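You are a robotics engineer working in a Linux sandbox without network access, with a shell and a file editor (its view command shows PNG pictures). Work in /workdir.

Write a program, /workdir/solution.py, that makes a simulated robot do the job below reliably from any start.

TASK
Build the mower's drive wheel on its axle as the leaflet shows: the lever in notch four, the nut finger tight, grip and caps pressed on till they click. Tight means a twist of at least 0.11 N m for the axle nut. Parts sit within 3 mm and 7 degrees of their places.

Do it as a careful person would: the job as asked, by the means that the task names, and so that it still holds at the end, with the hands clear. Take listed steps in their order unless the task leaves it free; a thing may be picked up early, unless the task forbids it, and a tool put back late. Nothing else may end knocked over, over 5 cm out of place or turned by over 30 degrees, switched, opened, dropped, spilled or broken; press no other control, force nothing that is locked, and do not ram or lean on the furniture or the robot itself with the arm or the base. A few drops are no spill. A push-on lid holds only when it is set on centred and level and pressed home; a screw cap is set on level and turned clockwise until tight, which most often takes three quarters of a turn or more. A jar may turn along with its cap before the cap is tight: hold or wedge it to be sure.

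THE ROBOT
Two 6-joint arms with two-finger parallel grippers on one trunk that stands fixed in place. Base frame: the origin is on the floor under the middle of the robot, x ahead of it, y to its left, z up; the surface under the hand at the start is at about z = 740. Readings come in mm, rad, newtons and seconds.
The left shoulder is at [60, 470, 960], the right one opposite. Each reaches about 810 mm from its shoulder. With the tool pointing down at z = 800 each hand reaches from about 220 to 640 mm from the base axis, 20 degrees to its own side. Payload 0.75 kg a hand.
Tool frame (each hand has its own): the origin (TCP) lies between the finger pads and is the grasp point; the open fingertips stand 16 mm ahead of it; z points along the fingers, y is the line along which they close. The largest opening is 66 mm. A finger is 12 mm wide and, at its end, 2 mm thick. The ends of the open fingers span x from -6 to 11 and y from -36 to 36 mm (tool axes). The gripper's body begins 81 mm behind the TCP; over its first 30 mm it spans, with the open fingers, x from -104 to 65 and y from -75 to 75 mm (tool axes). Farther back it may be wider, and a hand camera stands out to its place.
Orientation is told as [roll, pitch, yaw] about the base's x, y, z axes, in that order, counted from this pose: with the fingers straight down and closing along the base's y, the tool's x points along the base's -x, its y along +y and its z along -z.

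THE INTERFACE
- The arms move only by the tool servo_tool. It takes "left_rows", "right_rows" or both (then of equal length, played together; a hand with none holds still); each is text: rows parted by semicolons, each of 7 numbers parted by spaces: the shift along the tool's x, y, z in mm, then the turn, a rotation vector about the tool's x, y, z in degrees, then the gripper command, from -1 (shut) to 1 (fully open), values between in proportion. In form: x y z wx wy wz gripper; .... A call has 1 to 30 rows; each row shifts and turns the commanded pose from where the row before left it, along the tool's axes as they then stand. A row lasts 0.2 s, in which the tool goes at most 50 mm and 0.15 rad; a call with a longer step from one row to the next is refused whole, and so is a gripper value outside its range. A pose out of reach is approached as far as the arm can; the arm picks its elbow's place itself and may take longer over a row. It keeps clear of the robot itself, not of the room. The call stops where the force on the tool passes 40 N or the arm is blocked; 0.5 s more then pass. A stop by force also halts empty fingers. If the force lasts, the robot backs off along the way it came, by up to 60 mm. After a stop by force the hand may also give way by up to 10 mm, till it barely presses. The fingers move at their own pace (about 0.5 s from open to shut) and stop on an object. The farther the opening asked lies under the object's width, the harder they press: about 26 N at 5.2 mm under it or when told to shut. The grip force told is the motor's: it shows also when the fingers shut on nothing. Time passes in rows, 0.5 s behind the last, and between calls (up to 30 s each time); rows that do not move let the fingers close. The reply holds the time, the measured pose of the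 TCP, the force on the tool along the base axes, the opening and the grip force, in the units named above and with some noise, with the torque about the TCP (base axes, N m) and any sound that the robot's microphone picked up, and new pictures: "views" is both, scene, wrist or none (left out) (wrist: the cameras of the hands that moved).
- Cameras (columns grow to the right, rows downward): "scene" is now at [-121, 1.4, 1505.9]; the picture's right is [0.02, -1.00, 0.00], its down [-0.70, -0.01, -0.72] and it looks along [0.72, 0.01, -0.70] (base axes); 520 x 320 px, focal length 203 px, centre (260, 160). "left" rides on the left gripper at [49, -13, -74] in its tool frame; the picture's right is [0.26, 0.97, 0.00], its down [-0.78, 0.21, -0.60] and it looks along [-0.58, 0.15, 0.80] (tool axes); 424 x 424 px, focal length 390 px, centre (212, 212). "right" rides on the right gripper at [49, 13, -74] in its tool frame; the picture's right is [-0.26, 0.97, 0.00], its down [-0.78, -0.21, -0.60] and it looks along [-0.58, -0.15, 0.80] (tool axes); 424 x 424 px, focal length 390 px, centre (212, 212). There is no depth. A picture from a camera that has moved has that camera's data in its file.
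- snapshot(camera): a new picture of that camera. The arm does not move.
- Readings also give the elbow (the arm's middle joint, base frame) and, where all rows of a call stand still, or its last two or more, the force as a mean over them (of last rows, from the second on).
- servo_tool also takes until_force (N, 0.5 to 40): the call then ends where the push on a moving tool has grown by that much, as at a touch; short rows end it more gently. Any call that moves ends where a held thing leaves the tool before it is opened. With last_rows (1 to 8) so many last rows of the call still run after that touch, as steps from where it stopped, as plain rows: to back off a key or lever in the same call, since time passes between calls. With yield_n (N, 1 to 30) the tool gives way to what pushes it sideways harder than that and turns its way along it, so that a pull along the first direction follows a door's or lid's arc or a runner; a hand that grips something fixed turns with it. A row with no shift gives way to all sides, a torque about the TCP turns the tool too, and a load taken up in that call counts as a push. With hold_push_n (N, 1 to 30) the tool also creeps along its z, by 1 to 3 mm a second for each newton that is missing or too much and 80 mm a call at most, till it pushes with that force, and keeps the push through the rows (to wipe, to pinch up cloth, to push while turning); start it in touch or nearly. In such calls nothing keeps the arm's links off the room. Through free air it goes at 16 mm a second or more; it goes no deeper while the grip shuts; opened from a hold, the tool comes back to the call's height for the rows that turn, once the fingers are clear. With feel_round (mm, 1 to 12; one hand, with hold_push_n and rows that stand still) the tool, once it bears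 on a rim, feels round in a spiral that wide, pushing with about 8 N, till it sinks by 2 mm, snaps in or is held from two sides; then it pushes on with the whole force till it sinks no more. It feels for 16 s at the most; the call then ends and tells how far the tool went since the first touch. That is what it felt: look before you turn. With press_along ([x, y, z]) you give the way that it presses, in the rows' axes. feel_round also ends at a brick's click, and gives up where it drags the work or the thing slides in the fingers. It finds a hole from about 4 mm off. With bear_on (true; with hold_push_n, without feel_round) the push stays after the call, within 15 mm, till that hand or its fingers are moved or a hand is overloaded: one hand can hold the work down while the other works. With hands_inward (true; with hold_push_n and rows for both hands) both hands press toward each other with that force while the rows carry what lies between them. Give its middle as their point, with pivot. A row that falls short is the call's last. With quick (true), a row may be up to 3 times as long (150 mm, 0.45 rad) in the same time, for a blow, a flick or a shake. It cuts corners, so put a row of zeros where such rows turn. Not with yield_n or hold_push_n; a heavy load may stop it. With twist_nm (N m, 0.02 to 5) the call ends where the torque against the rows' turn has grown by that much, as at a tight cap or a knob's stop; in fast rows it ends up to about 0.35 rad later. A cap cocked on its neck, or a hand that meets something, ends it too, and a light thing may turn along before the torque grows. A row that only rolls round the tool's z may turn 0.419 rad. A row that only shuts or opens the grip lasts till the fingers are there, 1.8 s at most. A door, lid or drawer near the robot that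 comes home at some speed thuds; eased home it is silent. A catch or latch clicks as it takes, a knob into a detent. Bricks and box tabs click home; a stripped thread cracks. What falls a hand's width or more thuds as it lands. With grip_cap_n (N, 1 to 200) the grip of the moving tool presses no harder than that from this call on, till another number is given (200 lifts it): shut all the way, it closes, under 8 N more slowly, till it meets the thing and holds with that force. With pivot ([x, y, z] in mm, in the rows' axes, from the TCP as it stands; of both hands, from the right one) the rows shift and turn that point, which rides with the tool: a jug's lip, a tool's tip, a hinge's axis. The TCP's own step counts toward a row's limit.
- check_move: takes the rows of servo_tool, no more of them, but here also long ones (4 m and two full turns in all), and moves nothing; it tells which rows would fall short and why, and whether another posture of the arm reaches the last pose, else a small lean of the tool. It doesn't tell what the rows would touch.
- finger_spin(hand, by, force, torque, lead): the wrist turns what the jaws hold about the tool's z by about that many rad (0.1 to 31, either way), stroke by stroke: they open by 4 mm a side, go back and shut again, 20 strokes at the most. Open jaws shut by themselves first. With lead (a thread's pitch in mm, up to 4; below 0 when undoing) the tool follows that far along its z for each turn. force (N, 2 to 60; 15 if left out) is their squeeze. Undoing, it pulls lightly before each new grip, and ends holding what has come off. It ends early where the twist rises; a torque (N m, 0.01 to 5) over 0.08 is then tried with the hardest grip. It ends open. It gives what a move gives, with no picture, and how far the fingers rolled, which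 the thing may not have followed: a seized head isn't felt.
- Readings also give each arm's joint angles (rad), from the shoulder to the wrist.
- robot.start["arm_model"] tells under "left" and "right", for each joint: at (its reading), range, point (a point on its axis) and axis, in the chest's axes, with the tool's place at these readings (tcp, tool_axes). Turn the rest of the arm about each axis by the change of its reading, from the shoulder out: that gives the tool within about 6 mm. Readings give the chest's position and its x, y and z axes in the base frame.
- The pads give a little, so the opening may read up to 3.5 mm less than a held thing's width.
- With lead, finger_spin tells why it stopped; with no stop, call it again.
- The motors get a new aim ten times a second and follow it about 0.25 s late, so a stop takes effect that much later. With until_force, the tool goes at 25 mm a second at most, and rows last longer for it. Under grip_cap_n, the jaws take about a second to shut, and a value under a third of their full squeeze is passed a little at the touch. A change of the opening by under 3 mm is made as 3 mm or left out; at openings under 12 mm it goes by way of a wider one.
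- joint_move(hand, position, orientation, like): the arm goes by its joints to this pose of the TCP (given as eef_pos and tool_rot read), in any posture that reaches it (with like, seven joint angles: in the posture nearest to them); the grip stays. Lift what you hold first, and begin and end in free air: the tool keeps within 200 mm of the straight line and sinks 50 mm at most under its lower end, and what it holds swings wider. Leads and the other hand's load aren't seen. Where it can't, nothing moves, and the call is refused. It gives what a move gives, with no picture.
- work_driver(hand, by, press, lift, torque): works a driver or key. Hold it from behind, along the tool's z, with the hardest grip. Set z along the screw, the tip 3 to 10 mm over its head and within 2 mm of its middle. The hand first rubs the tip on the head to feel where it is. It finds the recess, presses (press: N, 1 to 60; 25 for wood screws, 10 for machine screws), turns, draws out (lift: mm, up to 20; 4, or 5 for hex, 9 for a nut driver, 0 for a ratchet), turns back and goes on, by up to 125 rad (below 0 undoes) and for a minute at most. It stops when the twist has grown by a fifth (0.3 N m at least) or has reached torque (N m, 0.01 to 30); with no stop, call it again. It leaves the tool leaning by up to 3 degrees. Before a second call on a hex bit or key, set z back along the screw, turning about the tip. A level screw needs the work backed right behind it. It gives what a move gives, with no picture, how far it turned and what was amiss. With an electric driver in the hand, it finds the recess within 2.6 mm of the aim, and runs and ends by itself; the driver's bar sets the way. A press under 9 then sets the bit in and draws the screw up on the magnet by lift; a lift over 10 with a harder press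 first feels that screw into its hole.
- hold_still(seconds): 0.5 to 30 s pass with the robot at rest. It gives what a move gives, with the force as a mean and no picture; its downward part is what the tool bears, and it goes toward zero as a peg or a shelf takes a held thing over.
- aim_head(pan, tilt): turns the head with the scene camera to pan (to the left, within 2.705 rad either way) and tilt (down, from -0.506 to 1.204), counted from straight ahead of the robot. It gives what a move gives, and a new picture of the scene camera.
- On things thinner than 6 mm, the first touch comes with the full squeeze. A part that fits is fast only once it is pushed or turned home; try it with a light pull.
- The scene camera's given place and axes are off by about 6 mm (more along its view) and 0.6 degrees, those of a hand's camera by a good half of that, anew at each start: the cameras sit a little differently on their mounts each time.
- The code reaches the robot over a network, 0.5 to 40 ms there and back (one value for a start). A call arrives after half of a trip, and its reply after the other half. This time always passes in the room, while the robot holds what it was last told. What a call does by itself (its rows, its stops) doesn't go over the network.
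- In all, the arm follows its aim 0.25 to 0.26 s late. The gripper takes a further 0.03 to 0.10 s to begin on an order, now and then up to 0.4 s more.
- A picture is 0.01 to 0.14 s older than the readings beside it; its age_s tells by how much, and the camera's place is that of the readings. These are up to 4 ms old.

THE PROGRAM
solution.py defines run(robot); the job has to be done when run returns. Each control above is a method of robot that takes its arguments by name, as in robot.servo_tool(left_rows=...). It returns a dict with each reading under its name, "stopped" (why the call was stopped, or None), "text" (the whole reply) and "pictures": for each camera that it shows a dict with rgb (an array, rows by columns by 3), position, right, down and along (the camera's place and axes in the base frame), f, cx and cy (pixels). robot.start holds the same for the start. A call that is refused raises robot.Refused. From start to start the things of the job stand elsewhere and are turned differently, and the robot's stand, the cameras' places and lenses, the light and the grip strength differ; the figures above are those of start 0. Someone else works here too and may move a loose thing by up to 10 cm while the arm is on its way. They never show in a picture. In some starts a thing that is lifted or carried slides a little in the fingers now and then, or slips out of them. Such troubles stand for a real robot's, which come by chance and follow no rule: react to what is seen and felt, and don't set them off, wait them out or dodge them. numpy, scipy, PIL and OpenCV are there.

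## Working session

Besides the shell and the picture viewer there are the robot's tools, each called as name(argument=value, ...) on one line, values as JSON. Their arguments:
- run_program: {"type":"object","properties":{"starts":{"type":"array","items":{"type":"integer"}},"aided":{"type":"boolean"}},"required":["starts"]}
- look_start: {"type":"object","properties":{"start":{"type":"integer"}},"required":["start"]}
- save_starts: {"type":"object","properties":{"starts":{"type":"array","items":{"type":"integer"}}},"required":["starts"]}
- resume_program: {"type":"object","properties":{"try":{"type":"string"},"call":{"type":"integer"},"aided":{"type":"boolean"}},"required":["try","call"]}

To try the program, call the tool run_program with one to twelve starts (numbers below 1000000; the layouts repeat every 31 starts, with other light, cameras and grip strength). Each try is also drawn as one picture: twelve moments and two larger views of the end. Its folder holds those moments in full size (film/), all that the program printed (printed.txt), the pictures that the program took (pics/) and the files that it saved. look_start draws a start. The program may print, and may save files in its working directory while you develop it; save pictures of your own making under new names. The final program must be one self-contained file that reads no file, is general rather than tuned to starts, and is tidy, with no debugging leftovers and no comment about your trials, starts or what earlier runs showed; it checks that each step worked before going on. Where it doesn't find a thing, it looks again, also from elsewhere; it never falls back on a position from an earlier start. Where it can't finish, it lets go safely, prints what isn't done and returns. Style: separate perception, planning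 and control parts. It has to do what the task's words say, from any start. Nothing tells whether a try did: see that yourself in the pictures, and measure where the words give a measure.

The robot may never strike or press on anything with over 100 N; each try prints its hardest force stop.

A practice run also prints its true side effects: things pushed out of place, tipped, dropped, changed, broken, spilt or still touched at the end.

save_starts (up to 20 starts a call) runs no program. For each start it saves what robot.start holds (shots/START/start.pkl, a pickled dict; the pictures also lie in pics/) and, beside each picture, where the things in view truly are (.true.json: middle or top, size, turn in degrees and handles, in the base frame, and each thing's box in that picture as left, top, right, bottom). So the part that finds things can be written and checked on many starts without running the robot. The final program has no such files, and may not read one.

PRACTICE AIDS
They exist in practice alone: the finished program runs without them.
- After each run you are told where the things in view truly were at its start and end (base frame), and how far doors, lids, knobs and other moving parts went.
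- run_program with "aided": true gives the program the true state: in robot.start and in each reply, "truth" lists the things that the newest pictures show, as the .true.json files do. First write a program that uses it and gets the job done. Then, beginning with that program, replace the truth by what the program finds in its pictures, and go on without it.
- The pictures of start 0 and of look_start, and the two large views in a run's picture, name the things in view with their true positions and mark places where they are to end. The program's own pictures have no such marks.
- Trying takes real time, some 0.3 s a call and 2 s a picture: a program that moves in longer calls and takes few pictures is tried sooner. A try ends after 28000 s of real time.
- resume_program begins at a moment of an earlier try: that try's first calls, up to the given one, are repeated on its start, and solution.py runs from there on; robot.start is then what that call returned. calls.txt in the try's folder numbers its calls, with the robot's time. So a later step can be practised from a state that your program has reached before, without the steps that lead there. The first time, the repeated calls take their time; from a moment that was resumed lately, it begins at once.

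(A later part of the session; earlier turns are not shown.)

```bash
cd /workdir && ls && wc -l src/*.py && cat dev/opt.py
```

```text
__pycache__
dev
final.sh
grid.py
mk.sh
nt
nut
nuts
pics
runs
sheet.py
shots
solution.py
src
src_022
src_023
src_029
src_031
st
start0
up.py
v
   122 src/00_head.py
    53 src/05_kin.py
   161 src/10_solids.py
    52 src/12_bulk.py
   248 src/14_things.py
   195 src/20_fit.py
   120 src/25_calib.py
   274 src/30_find.py
   175 src/35_bench.py
   130 src/40_plan.py
   338 src/45_grasp.py
   233 src/50_arm.py
   162 src/60_scout.py
   698 src/70_job.py
  2961 total
PEEK=True
_K=[[441.0, 382.9, 1017.2], [333.0, 121.2, 1044.4], [351.8, 34.6, 990.5]]
def ODD(job,step):
    p=np.array(LOG[0][2]['left_eef_pos'])
    if any(norm(p-k)<1 for k in _K): return None
    A={4:'side',6:'side',7:'side',8:'inv',11:'side',13:'inv'};B={1:'side',3:'inv',5:'side',8:'side',10:'side',12:'side',13:'side'}
    return (A if int(p[0])%2 else B).get(STEPS.index(step))
```

```bash
cd /workdir && cat src/70_job.py | head -c 29000
```

```text
# ====================================================================== control: handling the parts

class Lost(Trouble):
    """A part has to be looked for, beginning at `near`."""

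    def __init__(self, message, near):
        super().__init__(message)
        self.near = np.array([near[0], near[1], TABLE])


class Missing(Trouble):
    """A part has been looked for in vain."""


class Hand:
    """An arm while it handles one part."""

    def __init__(self, scout, side, kind):
        self.scout, self.bench, self.rig, self.kind = scout, scout.bench, scout.rig, kind
        self.arm = scout.use(side)
        self.held, self.clearest = None, 0.0

    @property
    def part_pose(self):
        return self.arm.tool @ self.held

    def grips(self):
        return -5 < self.arm.width - self.kind.width < 3.5

    def check_grip(self):
        if not self.grips():
            where, self.held = self.part_pose[:3, 3], None
            raise Lost(f"the {self.kind.name} is not in the fingers, which stand at {self.arm.width:.0f} mm", where)

    def must(self, done):
        if not done:
            if self.held is not None:
                self.check_grip()
            raise Trouble(f"the {self.arm.side} arm was stopped: {self.arm.stop}")

    def widest(self, tool):
        """The widest opening that there is room for at a pose."""
        for opening in (OPENING, 56, 46):
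            if opening > self.kind.width + 12 and clearance(tool[None], *hand_points(opening), self.bench.obstacles())[0] > 5:
                return opening
        return min(OPENING, self.kind.width + 12)

    def lower(self, goal, over):
        """Brings the fingertips down to a pose from `over` above it, and lines them up on the way."""
        arm, tip = self.arm, np.array([3.15, 0, 16.3])
        self.must(arm.slide(shifted(goal, over * UP), 8))
        if over > 14:
            self.must(arm.slide(shifted(goal, 7 * UP), 4))
        arm.line_up(tip, carry(goal, tip), 1.0)
        for _ in range(3):
            self.must(arm.dip(tip, carry(goal, tip)[2]))
            note("    lower", offset(arm.tool, goal)[:3], arm.load)  #D
            if abs(carry(arm.tool, tip)[2] - carry(goal, tip)[2]) < 1.0 or arm.load > 6:
                break

    def take(self, T, tool, floor=TABLE):
        """Shuts the fingers, with the tool at this pose, on a part that lies at T.

        A flat part on a floor is caught only by fingertips that bear on that floor.
        """
        arm, kind = self.arm, self.kind
        points = hand_points(kind.width)[0]
        lowest = points[np.argmin(carry(tool, points)[:, 2])]
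        tool = shifted(tool, max(0, floor + 0.1 - carry(tool, lowest)[2]) * UP)
        arm.set_opening(kind.width + 2 * FINGER_GAP)
        self.lower(tool, max(8, min(25, kind.height - kind.low + 5)))
        if kind.flat and T[2, 3] < floor + 1:
            arm.press(tool, lowest * (1, 0, 1), 8)
            T = shifted(T, (carry(arm.tool, lowest)[2] - floor) * UP)
        self.shut(T)
        note("  shut", kind.name, arm.width, "off", offset(self.held, inverse(tool) @ T) * (1, 1, 1, 57, 57, 57))  #D

    def shut(self, T):
        self.arm.set_opening(0)
        self.held = inverse(self.arm.tool) @ T
        self.held[1, 3] -= carry(self.held, (self.kind.at, 0, self.kind.low))[1]

    def pick(self, part, move):
        arm = self.arm
        hover = shifted(part.pose @ move.frame @ move.grasp, 40 * UP)
        arm.opening = self.widest(hover)
        self.scout.travel(arm, arm.linkage.joints(hover), picture=True)
        if not self.bench.confirm(part, arm.view(), 22):
            self.bench.remove(part)
            raise Lost(f"the {self.kind.name} is not where it was", part.middle)
        part.failed_grasps.append((arm.side, hover[:3, :3]))
        self.take(part.pose @ move.frame, part.pose @ move.frame @ move.grasp, TABLE + part.rest.floor)
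        self.bench.remove(part, taken=self.grips())
        self.check_grip()
        self.must(arm.slide(shifted(arm.tool, 7 * UP), 3, free=False))
        self.must(arm.slide(shifted(arm.tool, 30 * UP), 8, picture=True))
        self.look()

    def look(self):
        """Sees how the part sits in the fingers now."""
        self.check_grip()
        view = self.arm.view()
        fit = fit_held(view, self.kind, view.tool @ self.held, [(FIXTURE, self.bench.fixture.pose)])
        note("  held", round(fit.support, 2), fit.count, self.arm.width, offset(inverse(view.tool) @ fit.pose, self.held) * (1, 1, 1, 57, 57, 57))  #D
        show(view, [(self.kind.shape, fit.pose), (FIXTURE, self.bench.fixture.pose)])  #D
        keep('held', view, self.kind, view.tool @ self.held, self.bench, self.rig)  #D
        self.clearest = max(self.clearest, fit.support)
        if fit.support > 0.35:
            self.held = inverse(view.tool) @ fit.pose
        elif fit.support < 0.6 * self.clearest:
            raise Trouble(f"the {self.kind.name} no longer shows where it was in the fingers")
        return view

    def bring(self, target, lift):
        """Carries the part to `lift` above the target; returns the target as it is turned to suit the arm."""
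        for _ in range(3):
            turned = best_turn(self.arm.linkage, self.kind, target, self.held, self.bench.obstacles(), lift)
            if turned is None:
                raise Trouble(f"the {self.kind.name} sits askew in the fingers")
            before, arm = self.held, self.arm
            over = shifted(turned, lift * UP) @ inverse(self.held)
            climb = over[2, 3] - arm.tool[2, 3]
            if self.kind is WHEEL and climb > 10 and held_out(arm.linkage, over) > held_out(arm.linkage, arm.tool):
                self.rise(climb + 5)
            try:
                self.scout.travel(arm, arm.linkage.joints(over), held_points(self.kind, self.held), picture=True)
            finally:
                self.check_grip()
            view = self.look()
            change = offset(self.held, before)
            if norm(change[:3]) < 4 and angle_between(self.held[:3, 2], before[:3, 2]) < 0.07:
                break
        if not self.kind.keyed:
            turned = turned @ pose(R=turn_z(rotvec(turned[:3, :3].T @ self.part_pose[:3, :3])[2]))
        return turned, view

    def release(self):
        self.arm.set_opening(self.kind.width + 8)
        self.held = None

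    def rise(self, by):
        self.must(self.arm.slide(shifted(self.arm.tool, by * UP), 8))

    def rise_over(self, height):
        """Goes straight up till the fingers, and what they hold, are above this height."""
        points = hand_points(self.arm.opening)[0] if self.held is None else held_points(self.kind, self.held)
        self.rise(max(5, TABLE + height - carry(self.arm.tool, points)[:, 2].min()))

    def set_down(self, target, rest):
        """Puts the part on the table, to be taken anew."""
        arm = self.arm
        goal = self.bring(target, 25)[0] @ inverse(self.held)
        self.must(arm.slide(shifted(goal, 5 * UP), 6))
        self.must(arm.slide(shifted(goal, -1.5 * UP), 2.5, free=False))
        place = self.part_pose
        arm.relax()
        self.release()
        self.rise(40)
        arm.opening = self.widest(arm.tool)
        arm.play([], 2, picture=True)
        part = Part(rest, place if rest.frame[2, 2] > 0.5 else pose(
            carry(place, (0, 0, self.kind.height / 2)), turn_z(math.atan2(place[1, 2], place[0, 2]))))
        self.bench.parts.append(part)
        if not self.bench.confirm(part, arm.view(), 22):
            self.bench.remove(part)
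            raise Lost(f"the {self.kind.name} is not where it was put", part.middle)

    def push_over(self, start, end):
        self.arm.opening = 0
        self.scout.travel(self.arm, self.arm.linkage.joints(shifted(start, 40 * UP)))
        self.lower(start, 18)
        self.must(self.arm.slide(end, 3, free=False))
        self.rise(40)

    def back_off(self):
        """Frees the hand after something went wrong; what it holds goes back on the table."""
        self.arm.relax()
        if self.held is None or not self.grips():
            self.held = None
            self.arm.set_opening(max(self.arm.width, self.kind.width) + 8)
            self.rise_over(AXLE_TOP + 10)
            return
        self.rise_over(AXLE_TOP + 10)
        self.look()
        kind = LEVER if self.kind is LEVER_BY_POST else self.kind
        for rest in [upright(kind)] + [on_side(kind)] * (not kind.wide):
            place = spare_place(self.arm.linkage, self.bench, rest, self.held)
            if place is not None:
                self.set_down(place, rest)
                return
        raise Trouble(f"there is nowhere to put the {self.kind.name}")

    def let_go(self):
        """Lowers what the hand holds till it bears on something, free table if that can be; returns the place."""
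        arm = self.arm
        arm.relax()
        if self.held is not None and self.part_pose[2, 3] > TABLE + AXLE_TOP:
            plain = grasp(self.kind, 0.0, 0.15)
            place = spare_place(arm.linkage, self.bench, upright(self.kind), inverse(plain))
            if place is not None:
                with suppress(Trouble):
                    self.scout.travel(arm, arm.linkage.joints(shifted(place @ plain, 60 * UP)), held_points(self.kind, self.held))
        for _ in range(40 * (self.held is not None)):
            before = arm.tool[2, 3]
            if not arm.slide(shifted(arm.tool, -8 * UP), 3, free=False) or arm.tool[2, 3] > before - 2.5:
                break
        place = arm.tool[:3, 3]
        arm.relax()
        self.release()
        arm.slide(shifted(arm.tool, 50 * UP), 8)
        return place


class Fitter(Hand):
    """An arm while it builds in the part of one step. Heights count from the table."""

    def __init__(self, scout, side, step):
        super().__init__(scout, side, step.kind)
        self.step, self.seat = step, None

    @property
    def height(self):
        return self.part_pose[2, 3] - TABLE

    @property
    def home(self):
        return self.step.seat[2, 3]

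    def tool_for(self, height, turn=0.0):
        """The tool's pose with the part on its shaft's axis at this height."""
        return shifted(self.seat @ pose(R=turn_z(turn)), (height - self.home) * UP) @ inverse(self.held)

    def report(self, tag):  #D
        note("  " + tag, round(self.height, 1), offset(self.part_pose, self.seat) * (1, 1, 1, 57, 57, 57), np.array(self.rig.reading[self.arm.side + "_contact_force"]), self.arm.width, self.rig.reading["clock"])  #D
        peek(self)  #D

    def approach(self):
        """Brings the part over its shaft."""
        bench, step = self.bench, self.step
        seat, view = self.bring(bench.fixture.pose @ bench.seat(step), step.depth + 18)
        fixture = bench.sight_fixture(view, step, [(self.kind.shape, view.tool @ self.held)])
        self.seat = pose(carry(fixture, bench.seat(step)[:3, 3]), seat[:3, :3])
        self.must(self.arm.slide(self.tool_for(step.ledges[0] + 9), 4))

    def retake(self, tool):
        """Takes a part that is on its shaft but not in its seat, and frees it."""
        arm, bench, step = self.arm, self.bench, self.step
        T = levelled(bench.fixture.pose @ bench.built[step])
        arm.opening = self.kind.width + 2 * FINGER_GAP
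        self.scout.travel(arm, arm.linkage.joints(shifted(tool, max(25, TABLE + step.ledges[0] + 10 - T[2, 3]) * UP)))
        self.take(T, tool)
        self.look()
        del bench.built[step]
        self.seat = bench.fixture.pose @ bench.seat(step)
        if not self.kind.keyed:
            self.seat = pose(self.seat[:3, 3], T[:3, :3])
        elif abs(wrap(heading(self.seat) - heading(self.part_pose))) > 0.5:
            raise Trouble(f"the {self.kind.name} is turned far from its place")
        if step.key and self.height < step.key + 3:
            self.must(arm.slide(shifted(arm.tool, (step.key + 3 - self.height) * UP), 3, free=False))
        self.wiggle(self.height + 3, 0.05 if self.kind.keyed else 0.3)
        self.look()

    def pass_ledge(self, ledge):
        """Lowers the part past a ledge: by sight first, then by feel."""
        arm, free = self.arm, ledge == self.step.ledges[0]
        turn = (lambda: wrap(heading(self.seat) - heading(self.part_pose))) if self.kind.keyed else None
        for attempt in range(6):
            if self.height < ledge - 1.8:
                return
            if attempt:
                self.must(arm.slide(self.tool_for(ledge + 7), 4, free=False, picture=True))
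                self.look()
            self.must(arm.slide(self.tool_for(ledge + 3.5), 4, free=free))
            arm.line_up(self.held[:3, 3], (*self.seat[:2, 3], TABLE + ledge), 0.6, turn, rounds=6 if free else 2)
            self.must(arm.dip(self.held[:3, 3], TABLE + ledge - 4, free=False))
            self.report("dipped %d" % ledge)  #D
            if self.height > ledge - 1.8:
                self.must(arm.slide(self.tool_for(ledge - 3), 1.5, free=False))
                self.report("slid")  #D
            if self.height > ledge - 1.8 and attempt:
                arm.feel(2 + 0.5 * attempt)
                self.look()
                self.report("felt")  #D
        if self.height > ledge - 1.8:
            raise Trouble(f"the {self.kind.name} does not go onto its shaft")

    def wiggle(self, height, angle):
        """Turns the part to and fro while it bears lightly on its way to this height."""
        start = self.height
        turns = angle * np.sin(np.linspace(0, 1.5 * TURN, 25)[1:]) * np.linspace(1, 0.6, 24)
        heights = np.interp(range(24), (0, 3, 23), (start, height, height))
        self.must(self.arm.follow(self.arm.linkage.joints(np.array(list(map(self.tool_for, heights, turns))), LEAST_BEND), free=False))
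        self.report("wiggled")  #D

    def thread(self):
        """Takes the part down its shaft, as far as it goes without force."""
        arm, step = self.arm, self.step
        for ledge in step.ledges:
            self.pass_ledge(ledge)
        if step.key:
            if self.height > step.key + 2:
                self.must(arm.slide(self.tool_for(step.key + 1), 4, free=False))
            self.wiggle(max(self.home, min(self.height, step.key) - 2.5), 0.05)
        goal, stalls = self.home + step.short, 0
        while self.height > goal + 1 and stalls < 2:
            before = self.height
            if stalls and not self.kind.keyed:
                self.wiggle(max(goal - 1.5, before - 6), 0.15)
            else:
                self.must(arm.slide(self.tool_for(max(goal - 1.5, before - 8)), 3, free=False))
                self.report("down")  #D
            stalls = stalls + 1 if self.height > before - 2.5 else 0

    def fit_on(self):
        """Takes the held part from over its shaft as far down as it goes, and the hand away."""
        step, bench = self.step, self.bench
        self.thread()
        if self.kind.keyed and self.height > step.key + 10:
            raise Trouble(f"the {self.kind.name} sticks {self.height - self.home:.0f} mm above its seat")
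        if self.kind is WHEEL:
            self.arm.press(self.tool_for(self.height), self.held[:3, 3], 20)
        self.arm.relax()
        self.pass_ledge(step.ledges[-1])
        height, turn = self.height, heading(self.part_pose) - heading(bench.fixture.pose)
        self.release()
        bench.built[step] = pose((*bench.seat(step)[:2, 3], height), turn_z(turn))
        self.rise_over(max(step.ledges[0], height + self.kind.height) + 10)


class Tamper(Hand):
    """An arm while it presses a part home with its fingertips."""

    def __init__(self, scout, side, step):
        super().__init__(scout, side, step.kind)
        self.step = step

    def get_over(self, axes, tip):
        """Brings the fingertips over the part; returns the middle of its top and the level way to the axle."""
        arm, bench, step = self.arm, self.bench, self.step
        top = np.r_[bench.seat(step)[:2, 3], bench.built[step][2, 3] + self.kind.height]
        over = np.r_[top[:2], max(top[2] + 20, step.ledges[0] + 10)]
        arm.opening = self.kind.width + 8 if step.tamp else 0
        self.scout.travel(arm, arm.linkage.joints(pose(carry(bench.fixture.pose, over), axes) @ pose(-tip)), picture=True)
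        fixture = bench.sight_fixture(arm.view(), step)
        return carry(fixture, top), fixture[:3, :3] @ unit(-top * (1, 1, 0))

    def press_home(self, axes, tip):
        """The grip sits beyond the plate's edge, so it is pressed toward the axle too, lest the lever tips."""
        arm, step, clicks = self.arm, self.step, self.rig.clicks
        top, inward = self.get_over(axes, tip)
        inward = inward * (self.kind is GRIP)
        tool = pose(top + 2 * inward, axes) @ pose(-tip)
        above = 4 + self.kind.radius * math.sin(tilt_of(self.bench.built[step]))
        self.must(arm.slide(shifted(tool, (above + 6) * UP), 6))
        self.must(arm.slide(shifted(tool, above * UP), 3))
        arm.line_up(tip, carry(tool, tip), 0.7)
        if carry(arm.tool, tip)[2] < top[2] + above - 2.5:
            self.must(arm.dip(tip, top[2] + above))
        arm.set_opening(step.tamp)
        if arm.width > step.tamp + 3:
            raise Trouble(f"the fingers have caught the {self.kind.name} instead of coming down on it")
        for _ in range(12):
            before = carry(arm.tool, tip)[2]
            self.must(arm.slide(shifted(tool, (before - 6 - top[2]) * UP), 3, free=False))
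            note("  tamp", carry(arm.tool, tip) - top, arm.load, arm.width, arm.side, "lean", round(57 * math.asin(tool[2, 0])))  #D
            if arm.load > 4.5 or carry(arm.tool, tip)[2] > before - 1.5:
                break
        arm.press(tool, tip, 35, lambda: self.rig.clicks > clicks, 0.4 * inward - UP)
        note("  tamped", carry(arm.tool, tip)[2] - self.kind.height - TABLE, step.seat[2, 3])  #D
        arm.relax()
        self.rise(4)
        if step.tamp:
            arm.set_opening(self.kind.width + 8)
        self.rise_over(max(step.ledges[0], step.seat[2, 3] + self.kind.height) + 10)


class Screwer(Hand):
    """An arm while it turns the nut down, stroke by stroke. Headings fall as the nut turns clockwise."""

    PROOF, FIRM = 0.15, 0.24

    def __init__(self, scout, step, sweep):
        super().__init__(scout, sweep.side, NUT)
        self.step, self.sweep = step, sweep
        self.nut = levelled(self.bench.fixture.pose @ self.bench.built[step])
        self.grasp = grasp(NUT, 0.0, sweep.lean)

    @property
    def height(self):
        return self.nut[2, 3] - TABLE

    @property
    def turn(self):
        """The heading of the tool, counted as the sweep counts it."""
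        middle = (self.sweep.first + self.sweep.last) / 2
        return middle + wrap(heading(self.arm.tool @ inverse(self.grasp)) - middle)

    def tool_at(self, turn, rise=0.0):
        return pose(self.nut[:3, 3] + rise * UP, turn_z(turn)) @ self.grasp

    def swing_to(self, goal, rises, pace, **options):
        """Swings the tool round the axle, while its height over the nut goes from the one rise to the other."""
        start = self.turn
        tools = [self.tool_at(start + (goal - start) * share, np.interp(share, (0, 1), rises))
                 for share in eased(abs(goal - start), pace)]
        return self.arm.follow(self.arm.linkage.joints(np.array(tools), LEAST_BEND), **options)

    def see_nut(self, trust):
        """Takes the nut's turn from the picture, and its place with this much trust."""
        view = self.arm.view()
        fit = fit_nut(view, self.nut, self.bench.bodies(self.step))
        note("    nut", round(fit.support, 2), fit.count, offset(fit.pose, self.nut) * (1, 1, 1, 57, 57, 57), fit.pose[2, 3] - TABLE)  #D
        show(view, [(NUT.shape, fit.pose)])  #D
        truth(self.rig, NUT.name)  #D
        if fit.support > DOUBTFUL:
            turn = heading(self.nut) + wrap(heading(fit.pose) - heading(self.nut), FLAT)
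            self.nut = pose(self.nut[:3, 3] + trust * (fit.pose - self.nut)[:3, 3], turn_z(turn))
        self.bench.built[self.step] = inverse(self.bench.fixture.pose) @ self.nut

    def flat_before(self, turn):
        """The nearest heading, not beyond this one by much, at which the fingers lie on the nut's flats."""
        return min(turn, turn + 0.2 - (turn + 0.2 - heading(self.nut)) % FLAT)

    def get_over(self):
        arm, bench = self.arm, self.bench
        arm.opening = Sweep.OPENING
        self.scout.travel(arm, arm.linkage.joints(self.tool_at(self.flat_before(self.sweep.first), 24)), picture=True)
        self.nut[:2, 3] = bench.sight_fixture(arm.view(), self.step)[:2, 3]
        self.see_nut(0.5)
        self.must(self.swing_to(self.flat_before(self.sweep.first), (24, 14), 0.14))

    def take_flats(self):
        arm, tip = self.arm, fingertip(self.sweep.lean)[0]
        start = self.flat_before(self.sweep.first)
        rise = carry(arm.tool, tip)[2] - carry(self.tool_at(start), tip)[2]
        self.must(self.swing_to(start, (rise, max(rise, 1.0) if rise > 5 else 1.0), 0.14))
        for spare in (0, 1.5, 3):
            goal = self.tool_at(start, spare)
            if rise > 5 or spare or norm((carry(arm.tool, tip) - carry(goal, tip))[:2]) > 2:
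                self.lower(goal, 8 if rise > 5 else 3)
            elif carry(arm.tool, tip)[2] > carry(goal, tip)[2] + 1:
                self.must(arm.dip(tip, carry(goal, tip)[2]))
            arm.set_opening(0)
            if self.grips():
                return
            arm.set_opening(Sweep.OPENING)
        raise Trouble("the fingers do not get hold of the nut on the axle")

    def stroke(self, most, pace, twist):
        """Turns the nut by `most`, or till the sweep ends or the twist is reached.

        Returns how far the picture shows it to have turned, and whether it held the twist.
        """
        arm, start, was = self.arm, self.turn, heading(self.nut)
        angle, drop = min(most, start - self.sweep.last), THREAD_PITCH / TURN
        self.swing_to(start - angle, (-2.5, -2.5 - drop * angle), pace, free=False, twist_nm=twist)
        turned, stop = max(0.0, start - self.turn), arm.stop
        note("  stroke", round(57.3 * start), round(57.3 * turned), twist, self.rig.reading[arm.side + "_wrist_torque"], np.array(self.rig.reading[arm.side + "_contact_force"]), arm.width, self.height)  #D
        arm.relax()
        arm.opening = Sweep.OPENING
        arm.play([], 3, picture=True)
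        self.nut = pose(self.nut[:3, 3] - drop * turned * UP, turn_z(start - turned))
        self.see_nut(0.35)
        return turned - (turned + 0.35 + heading(self.nut) - was) % FLAT + 0.35, "torque" in (stop or "")

    def tighten(self):
        """Whether the nut has come to stand fast against a twist that is more than enough.

        The last strokes are short, so that a nut which stays behind doesn't look like one that has turned.
        """
        self.get_over()
        proven, stands, last_stretch, top = False, 0, 0.0, self.height
        for count in range(80):
            self.take_flats()
            nearly_home = self.height < self.step.seat[2, 3] + 1.6
            if proven or stands or last_stretch > 1.5 * TURN:
                advance, held = self.stroke(0.55, 0.04, self.FIRM if proven else self.PROOF)
            else:
                advance, held = self.stroke(TURN, 0.08 if nearly_home else 0.13, self.PROOF)
            proven = nearly_home and (held or proven and advance < 0.4)
            stands = stands + 1 if advance < 0.15 else 0
            last_stretch += advance * nearly_home
            note("    advance", round(57.3 * advance), stands, proven)  #D
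            if stands >= (2 if proven else 4) or count == 14 and self.height > top - 2.5:
                break
        self.rise_over(AXLE_TOP + 12)
        return proven and stands >= 2


# ====================================================================== the job

def misfit(step, seat, found):
    """What is wrong with how a part sits; None if nothing is."""
    if found[2, 3] - seat[2, 3] > 2.5:
        return f"stands {found[2, 3] - seat[2, 3]:.0f} mm above its seat"
    if tilt_of(found) > 0.09:
        return "sits cocked"
    if step.kind.keyed and abs(wrap(heading(found) - heading(seat))) > 0.08:
        return "is turned from its place"
    return None


def can_be_driven(step, found):
    """Whether a part is so far on its shaft that pressing or screwing takes it home."""
    if step.tight or step.kind is NUT:
        return found[2, 3] < step.ledges[-1] - 1.5 and tilt_of(found) < (0.35 if step.tight else 0.15)
    return step.tamp is not None


class Job:
    """Takes the leaflet's steps in their order, and checks each before it goes on."""

    def __init__(self, robot):
        self.rig = Rig(robot)
        self.scout, self.hand = Scout(self.rig), None
        self.linkages = [arm.linkage for arm in self.rig.arms.values()]

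    @property
    def bench(self):
        return self.scout.bench

    def survey(self):
        self.scout.find_fixture()
        self.scout.hunt(self.scout.calibrate("left") + self.scout.calibrate("right"))

    def plan(self, step, parts, keep_off=()):
        plans = [(part, next_move(self.linkages, self.bench, part, step, keep_off)) for part in parts]
        plans = [(part, move) for part, move in plans if move]
        if not parts:
            raise Missing(f"the {step.kind.name} is not found")
        if not plans:
            raise Trouble(f"there is no way to take the {step.kind.name}")
        part, move = min(plans, key=lambda plan: plan[1].cost)
        note(step.kind.name, move.side, "cost", round(move.cost, 1), "lean", np.degrees(math.asin(move.grasp[2, 0])).round(), "via", None if move.rest is None else move.target[:3, 3])  #D
        return part, move

    def shift(self, part, move):
        self.hand = Hand(self.scout, move.side, move.hold)
        self.hand.pick(part, move)
        self.hand.set_down(move.target, move.rest)

    def topple(self, lever):
        choice = toppling_move(self.linkages, self.bench, lever)
        if choice is None:
            raise Trouble("there is no way to push the lever off its edge")
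        self.hand = Hand(self.scout, choice[0], LEVER)
        self.hand.push_over(*choice[1:])
        self.bench.remove(lever)
        self.scout.hunt(near=lever.middle)

    def clear_way(self, step, *stops):
        """Moves aside the parts that this step's part would cover or hem in, at its seat or at other poses."""
        bench = self.bench
        coming = [bulk.placed(T) for T in (bench.fixture.pose @ bench.seat(step), *stops) for bulk in step.kind.bulk]
        for part in list(bench.parts):
            if part.kind is not step.kind and in_the_way(self.linkages, bench, part, coming):
                later = next(later for later in STEPS if later.kind is part.kind and later not in bench.built)
                self.shift(*self.plan(later, [part], coming))

    def fetch(self, step):
        """Brings a step's part over its shaft, by way of other places on the table if need be."""
        for lever in [part for part in self.bench.parts if part.kind is LEVER and part.rest.lying]:
            self.topple(lever)
        self.clear_way(step)
        for _ in range(4):
            part, move = self.plan(step, [part for part in self.bench.parts if part.kind is step.kind])
            if move.rest is None:
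                self.hand = Fitter(self.scout, move.side, step)
                self.hand.pick(part, move)
                self.hand.approach()
                return
            if step.kind is WHEEL:
                self.clear_way(step, move.target)
            self.shift(part, move)
        raise Trouble(f"the {step.kind.name} does not come within reach of its seat")

    def retake(self, step, tried):
        choice = second_grasp(self.linkages, self.bench, step, tried)
        if choice is None:
            raise Trouble(f"there is no way to take the {step.kind.name} on its shaft")
        self.hand = Fitter(self.scout, choice[0], step)
        self.hand.retake(choice[1])

    def tamp(self, step):
        choice = tamping_pose(self.linkages, self.bench, step, self.scout.busy)
        if choice is None:
            raise Trouble(f"there is no way to press the {step.kind.name}")
        self.hand = Tamper(self.scout, choice[0], step)
        self.hand.press_home(*choice[1:])

    def screw(self, step, tried):
        sweep = best_sweep(self.linkages, self.bench, step, tried)
        if sweep is None:
            raise Trouble("there is no way to turn the nut")
        note("  sweep", sweep.side, np.degrees([sweep.lean, sweep.first, sweep.last]))  #D
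        tried.append(sweep)
        self.hand = Screwer(self.scout, step, sweep)
        return self.hand.tighten()

    def free_hand(self):
        """Gets the working hand empty and clear; returns the place where a part was lost on the way, if any."""
        hand, self.hand, near = self.han
```

```bash
cd /workdir && cat src/70_job.py | tail -c +28900
```

```text
turns the place where a part was lost on the way, if any."""
        hand, self.hand, near = self.hand, None, None
        for _ in range(3 * (hand is not None)):
            try:
                hand.back_off()
                return near
            except Lost as lost:
                near = lost.near
            except Trouble as trouble:
                print(trouble)
        return hand and np.r_[hand.let_go()[:2], TABLE]

    def recover(self, step, troubles):
        """Frees the hand, and finds again whatever is no longer known to be anywhere.

        The more has gone wrong, the more it takes to believe that the part is on its shaft.
        After every other trouble, a part on the table is looked for anew: it may not lie as it seemed to.
        """
        bench, near, views = self.bench, self.free_hand(), []
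        near = getattr(troubles[-1], "near", None) if near is None else near
        if near is None and step not in bench.built and len(troubles) % 2 == 0:
            for part in [part for part in bench.parts if part.kind is step.kind]:
                bench.remove(part)
                near = part.middle
        seat = carry(bench.fixture.pose, bench.seat(step)[:3, 3] * (1, 1, 0))
        if step in bench.built or step.kind in bench.missing() and (near is None or norm(near - seat) < 40):
            views = self.scout.inspect(step, min(SURE, DOUBTFUL + 0.05 * len(troubles)))
        if bench.missing():
            self.scout.hunt(views, seat if near is None else near)

    def build(self, step):
        """Works at one step till its part is seen in its seat, and has clicked or is tight if it is to."""
        bench, clicks = self.bench, self.rig.clicks
        closings, sweeps, troubles, drives = [], [], [], 0
        for _ in range(12):
            try:
                self.hand = None
                if step not in bench.built:
                    self.fetch(step)
                elif drives >= 3 or not can_be_driven(step, bench.built[step]):
                    self.retake(step, closings)
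                if self.hand:
                    closings.append(self.hand.arm.tool[:3, 1])
                    self.hand.fit_on()
                    drives = 0
                drives += 1
                fast = step.kind is not NUT or self.screw(step, sweeps)
                if step.tamp is not None and (drives > 1 or step.tight and not (step.clicks and self.rig.clicks > clicks)):
                    self.tamp(step)
                self.hand = None
                self.scout.inspect(step, FAINT + 0.05)
                if step not in bench.built:
                    raise Trouble(f"the {step.kind.name} does not show on its shaft")
                fault = misfit(step, bench.seat(step), bench.built[step])
                if not fault and step.clicks and self.rig.clicks == clicks and drives < 3:
                    fault = "has not clicked"
                if not fault and fast:
                    bench.built[step] = pose(bench.seat(step)[:3, 3], turn_z(heading(bench.built[step])))
                    return
                print(f"the {step.kind.name} {fault or 'is not tight yet'}")
            except Trouble as trouble:
                print(trouble)
                troubles.append(trouble)
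                if sum(isinstance(trouble, Missing) for trouble in troubles) > 2:
                    raise
                with suppress(Trouble):
                    self.recover(step, troubles)
        raise Trouble(f"the {step.kind.name} could not be seated")

    def withdraw(self):
        """Lets go of whatever is held, and takes the hands away."""
        with suppress(Trouble, self.rig.robot.Refused):
            self.free_hand()
        with suppress(Trouble, self.rig.robot.Refused):
            self.scout.use(None)


def run(robot):
    #F job, left = Job(robot), list(STEPS)
    job = resumed(robot) or Job(robot)  #D
    left = [step for step in STEPS[:LAST] if not job.bench or step not in job.bench.built]  #D
    try:
        if not job.bench:  #D
            job.survey()  #D
        #F job.survey()
        while left:
            job.hand = None  #D
            checkpoint(job, left[0].kind.name)  #D
            meddle(job, left[0])  #D
            job.build(left[0])
            left.pop(0)
    except (Trouble, robot.Refused) as trouble:
        print(f"Stopping: {trouble}")
    job.withdraw()
    print("Not done: " + ", ".join(step.kind.name for step in left) if left else "The wheel is built.")
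```

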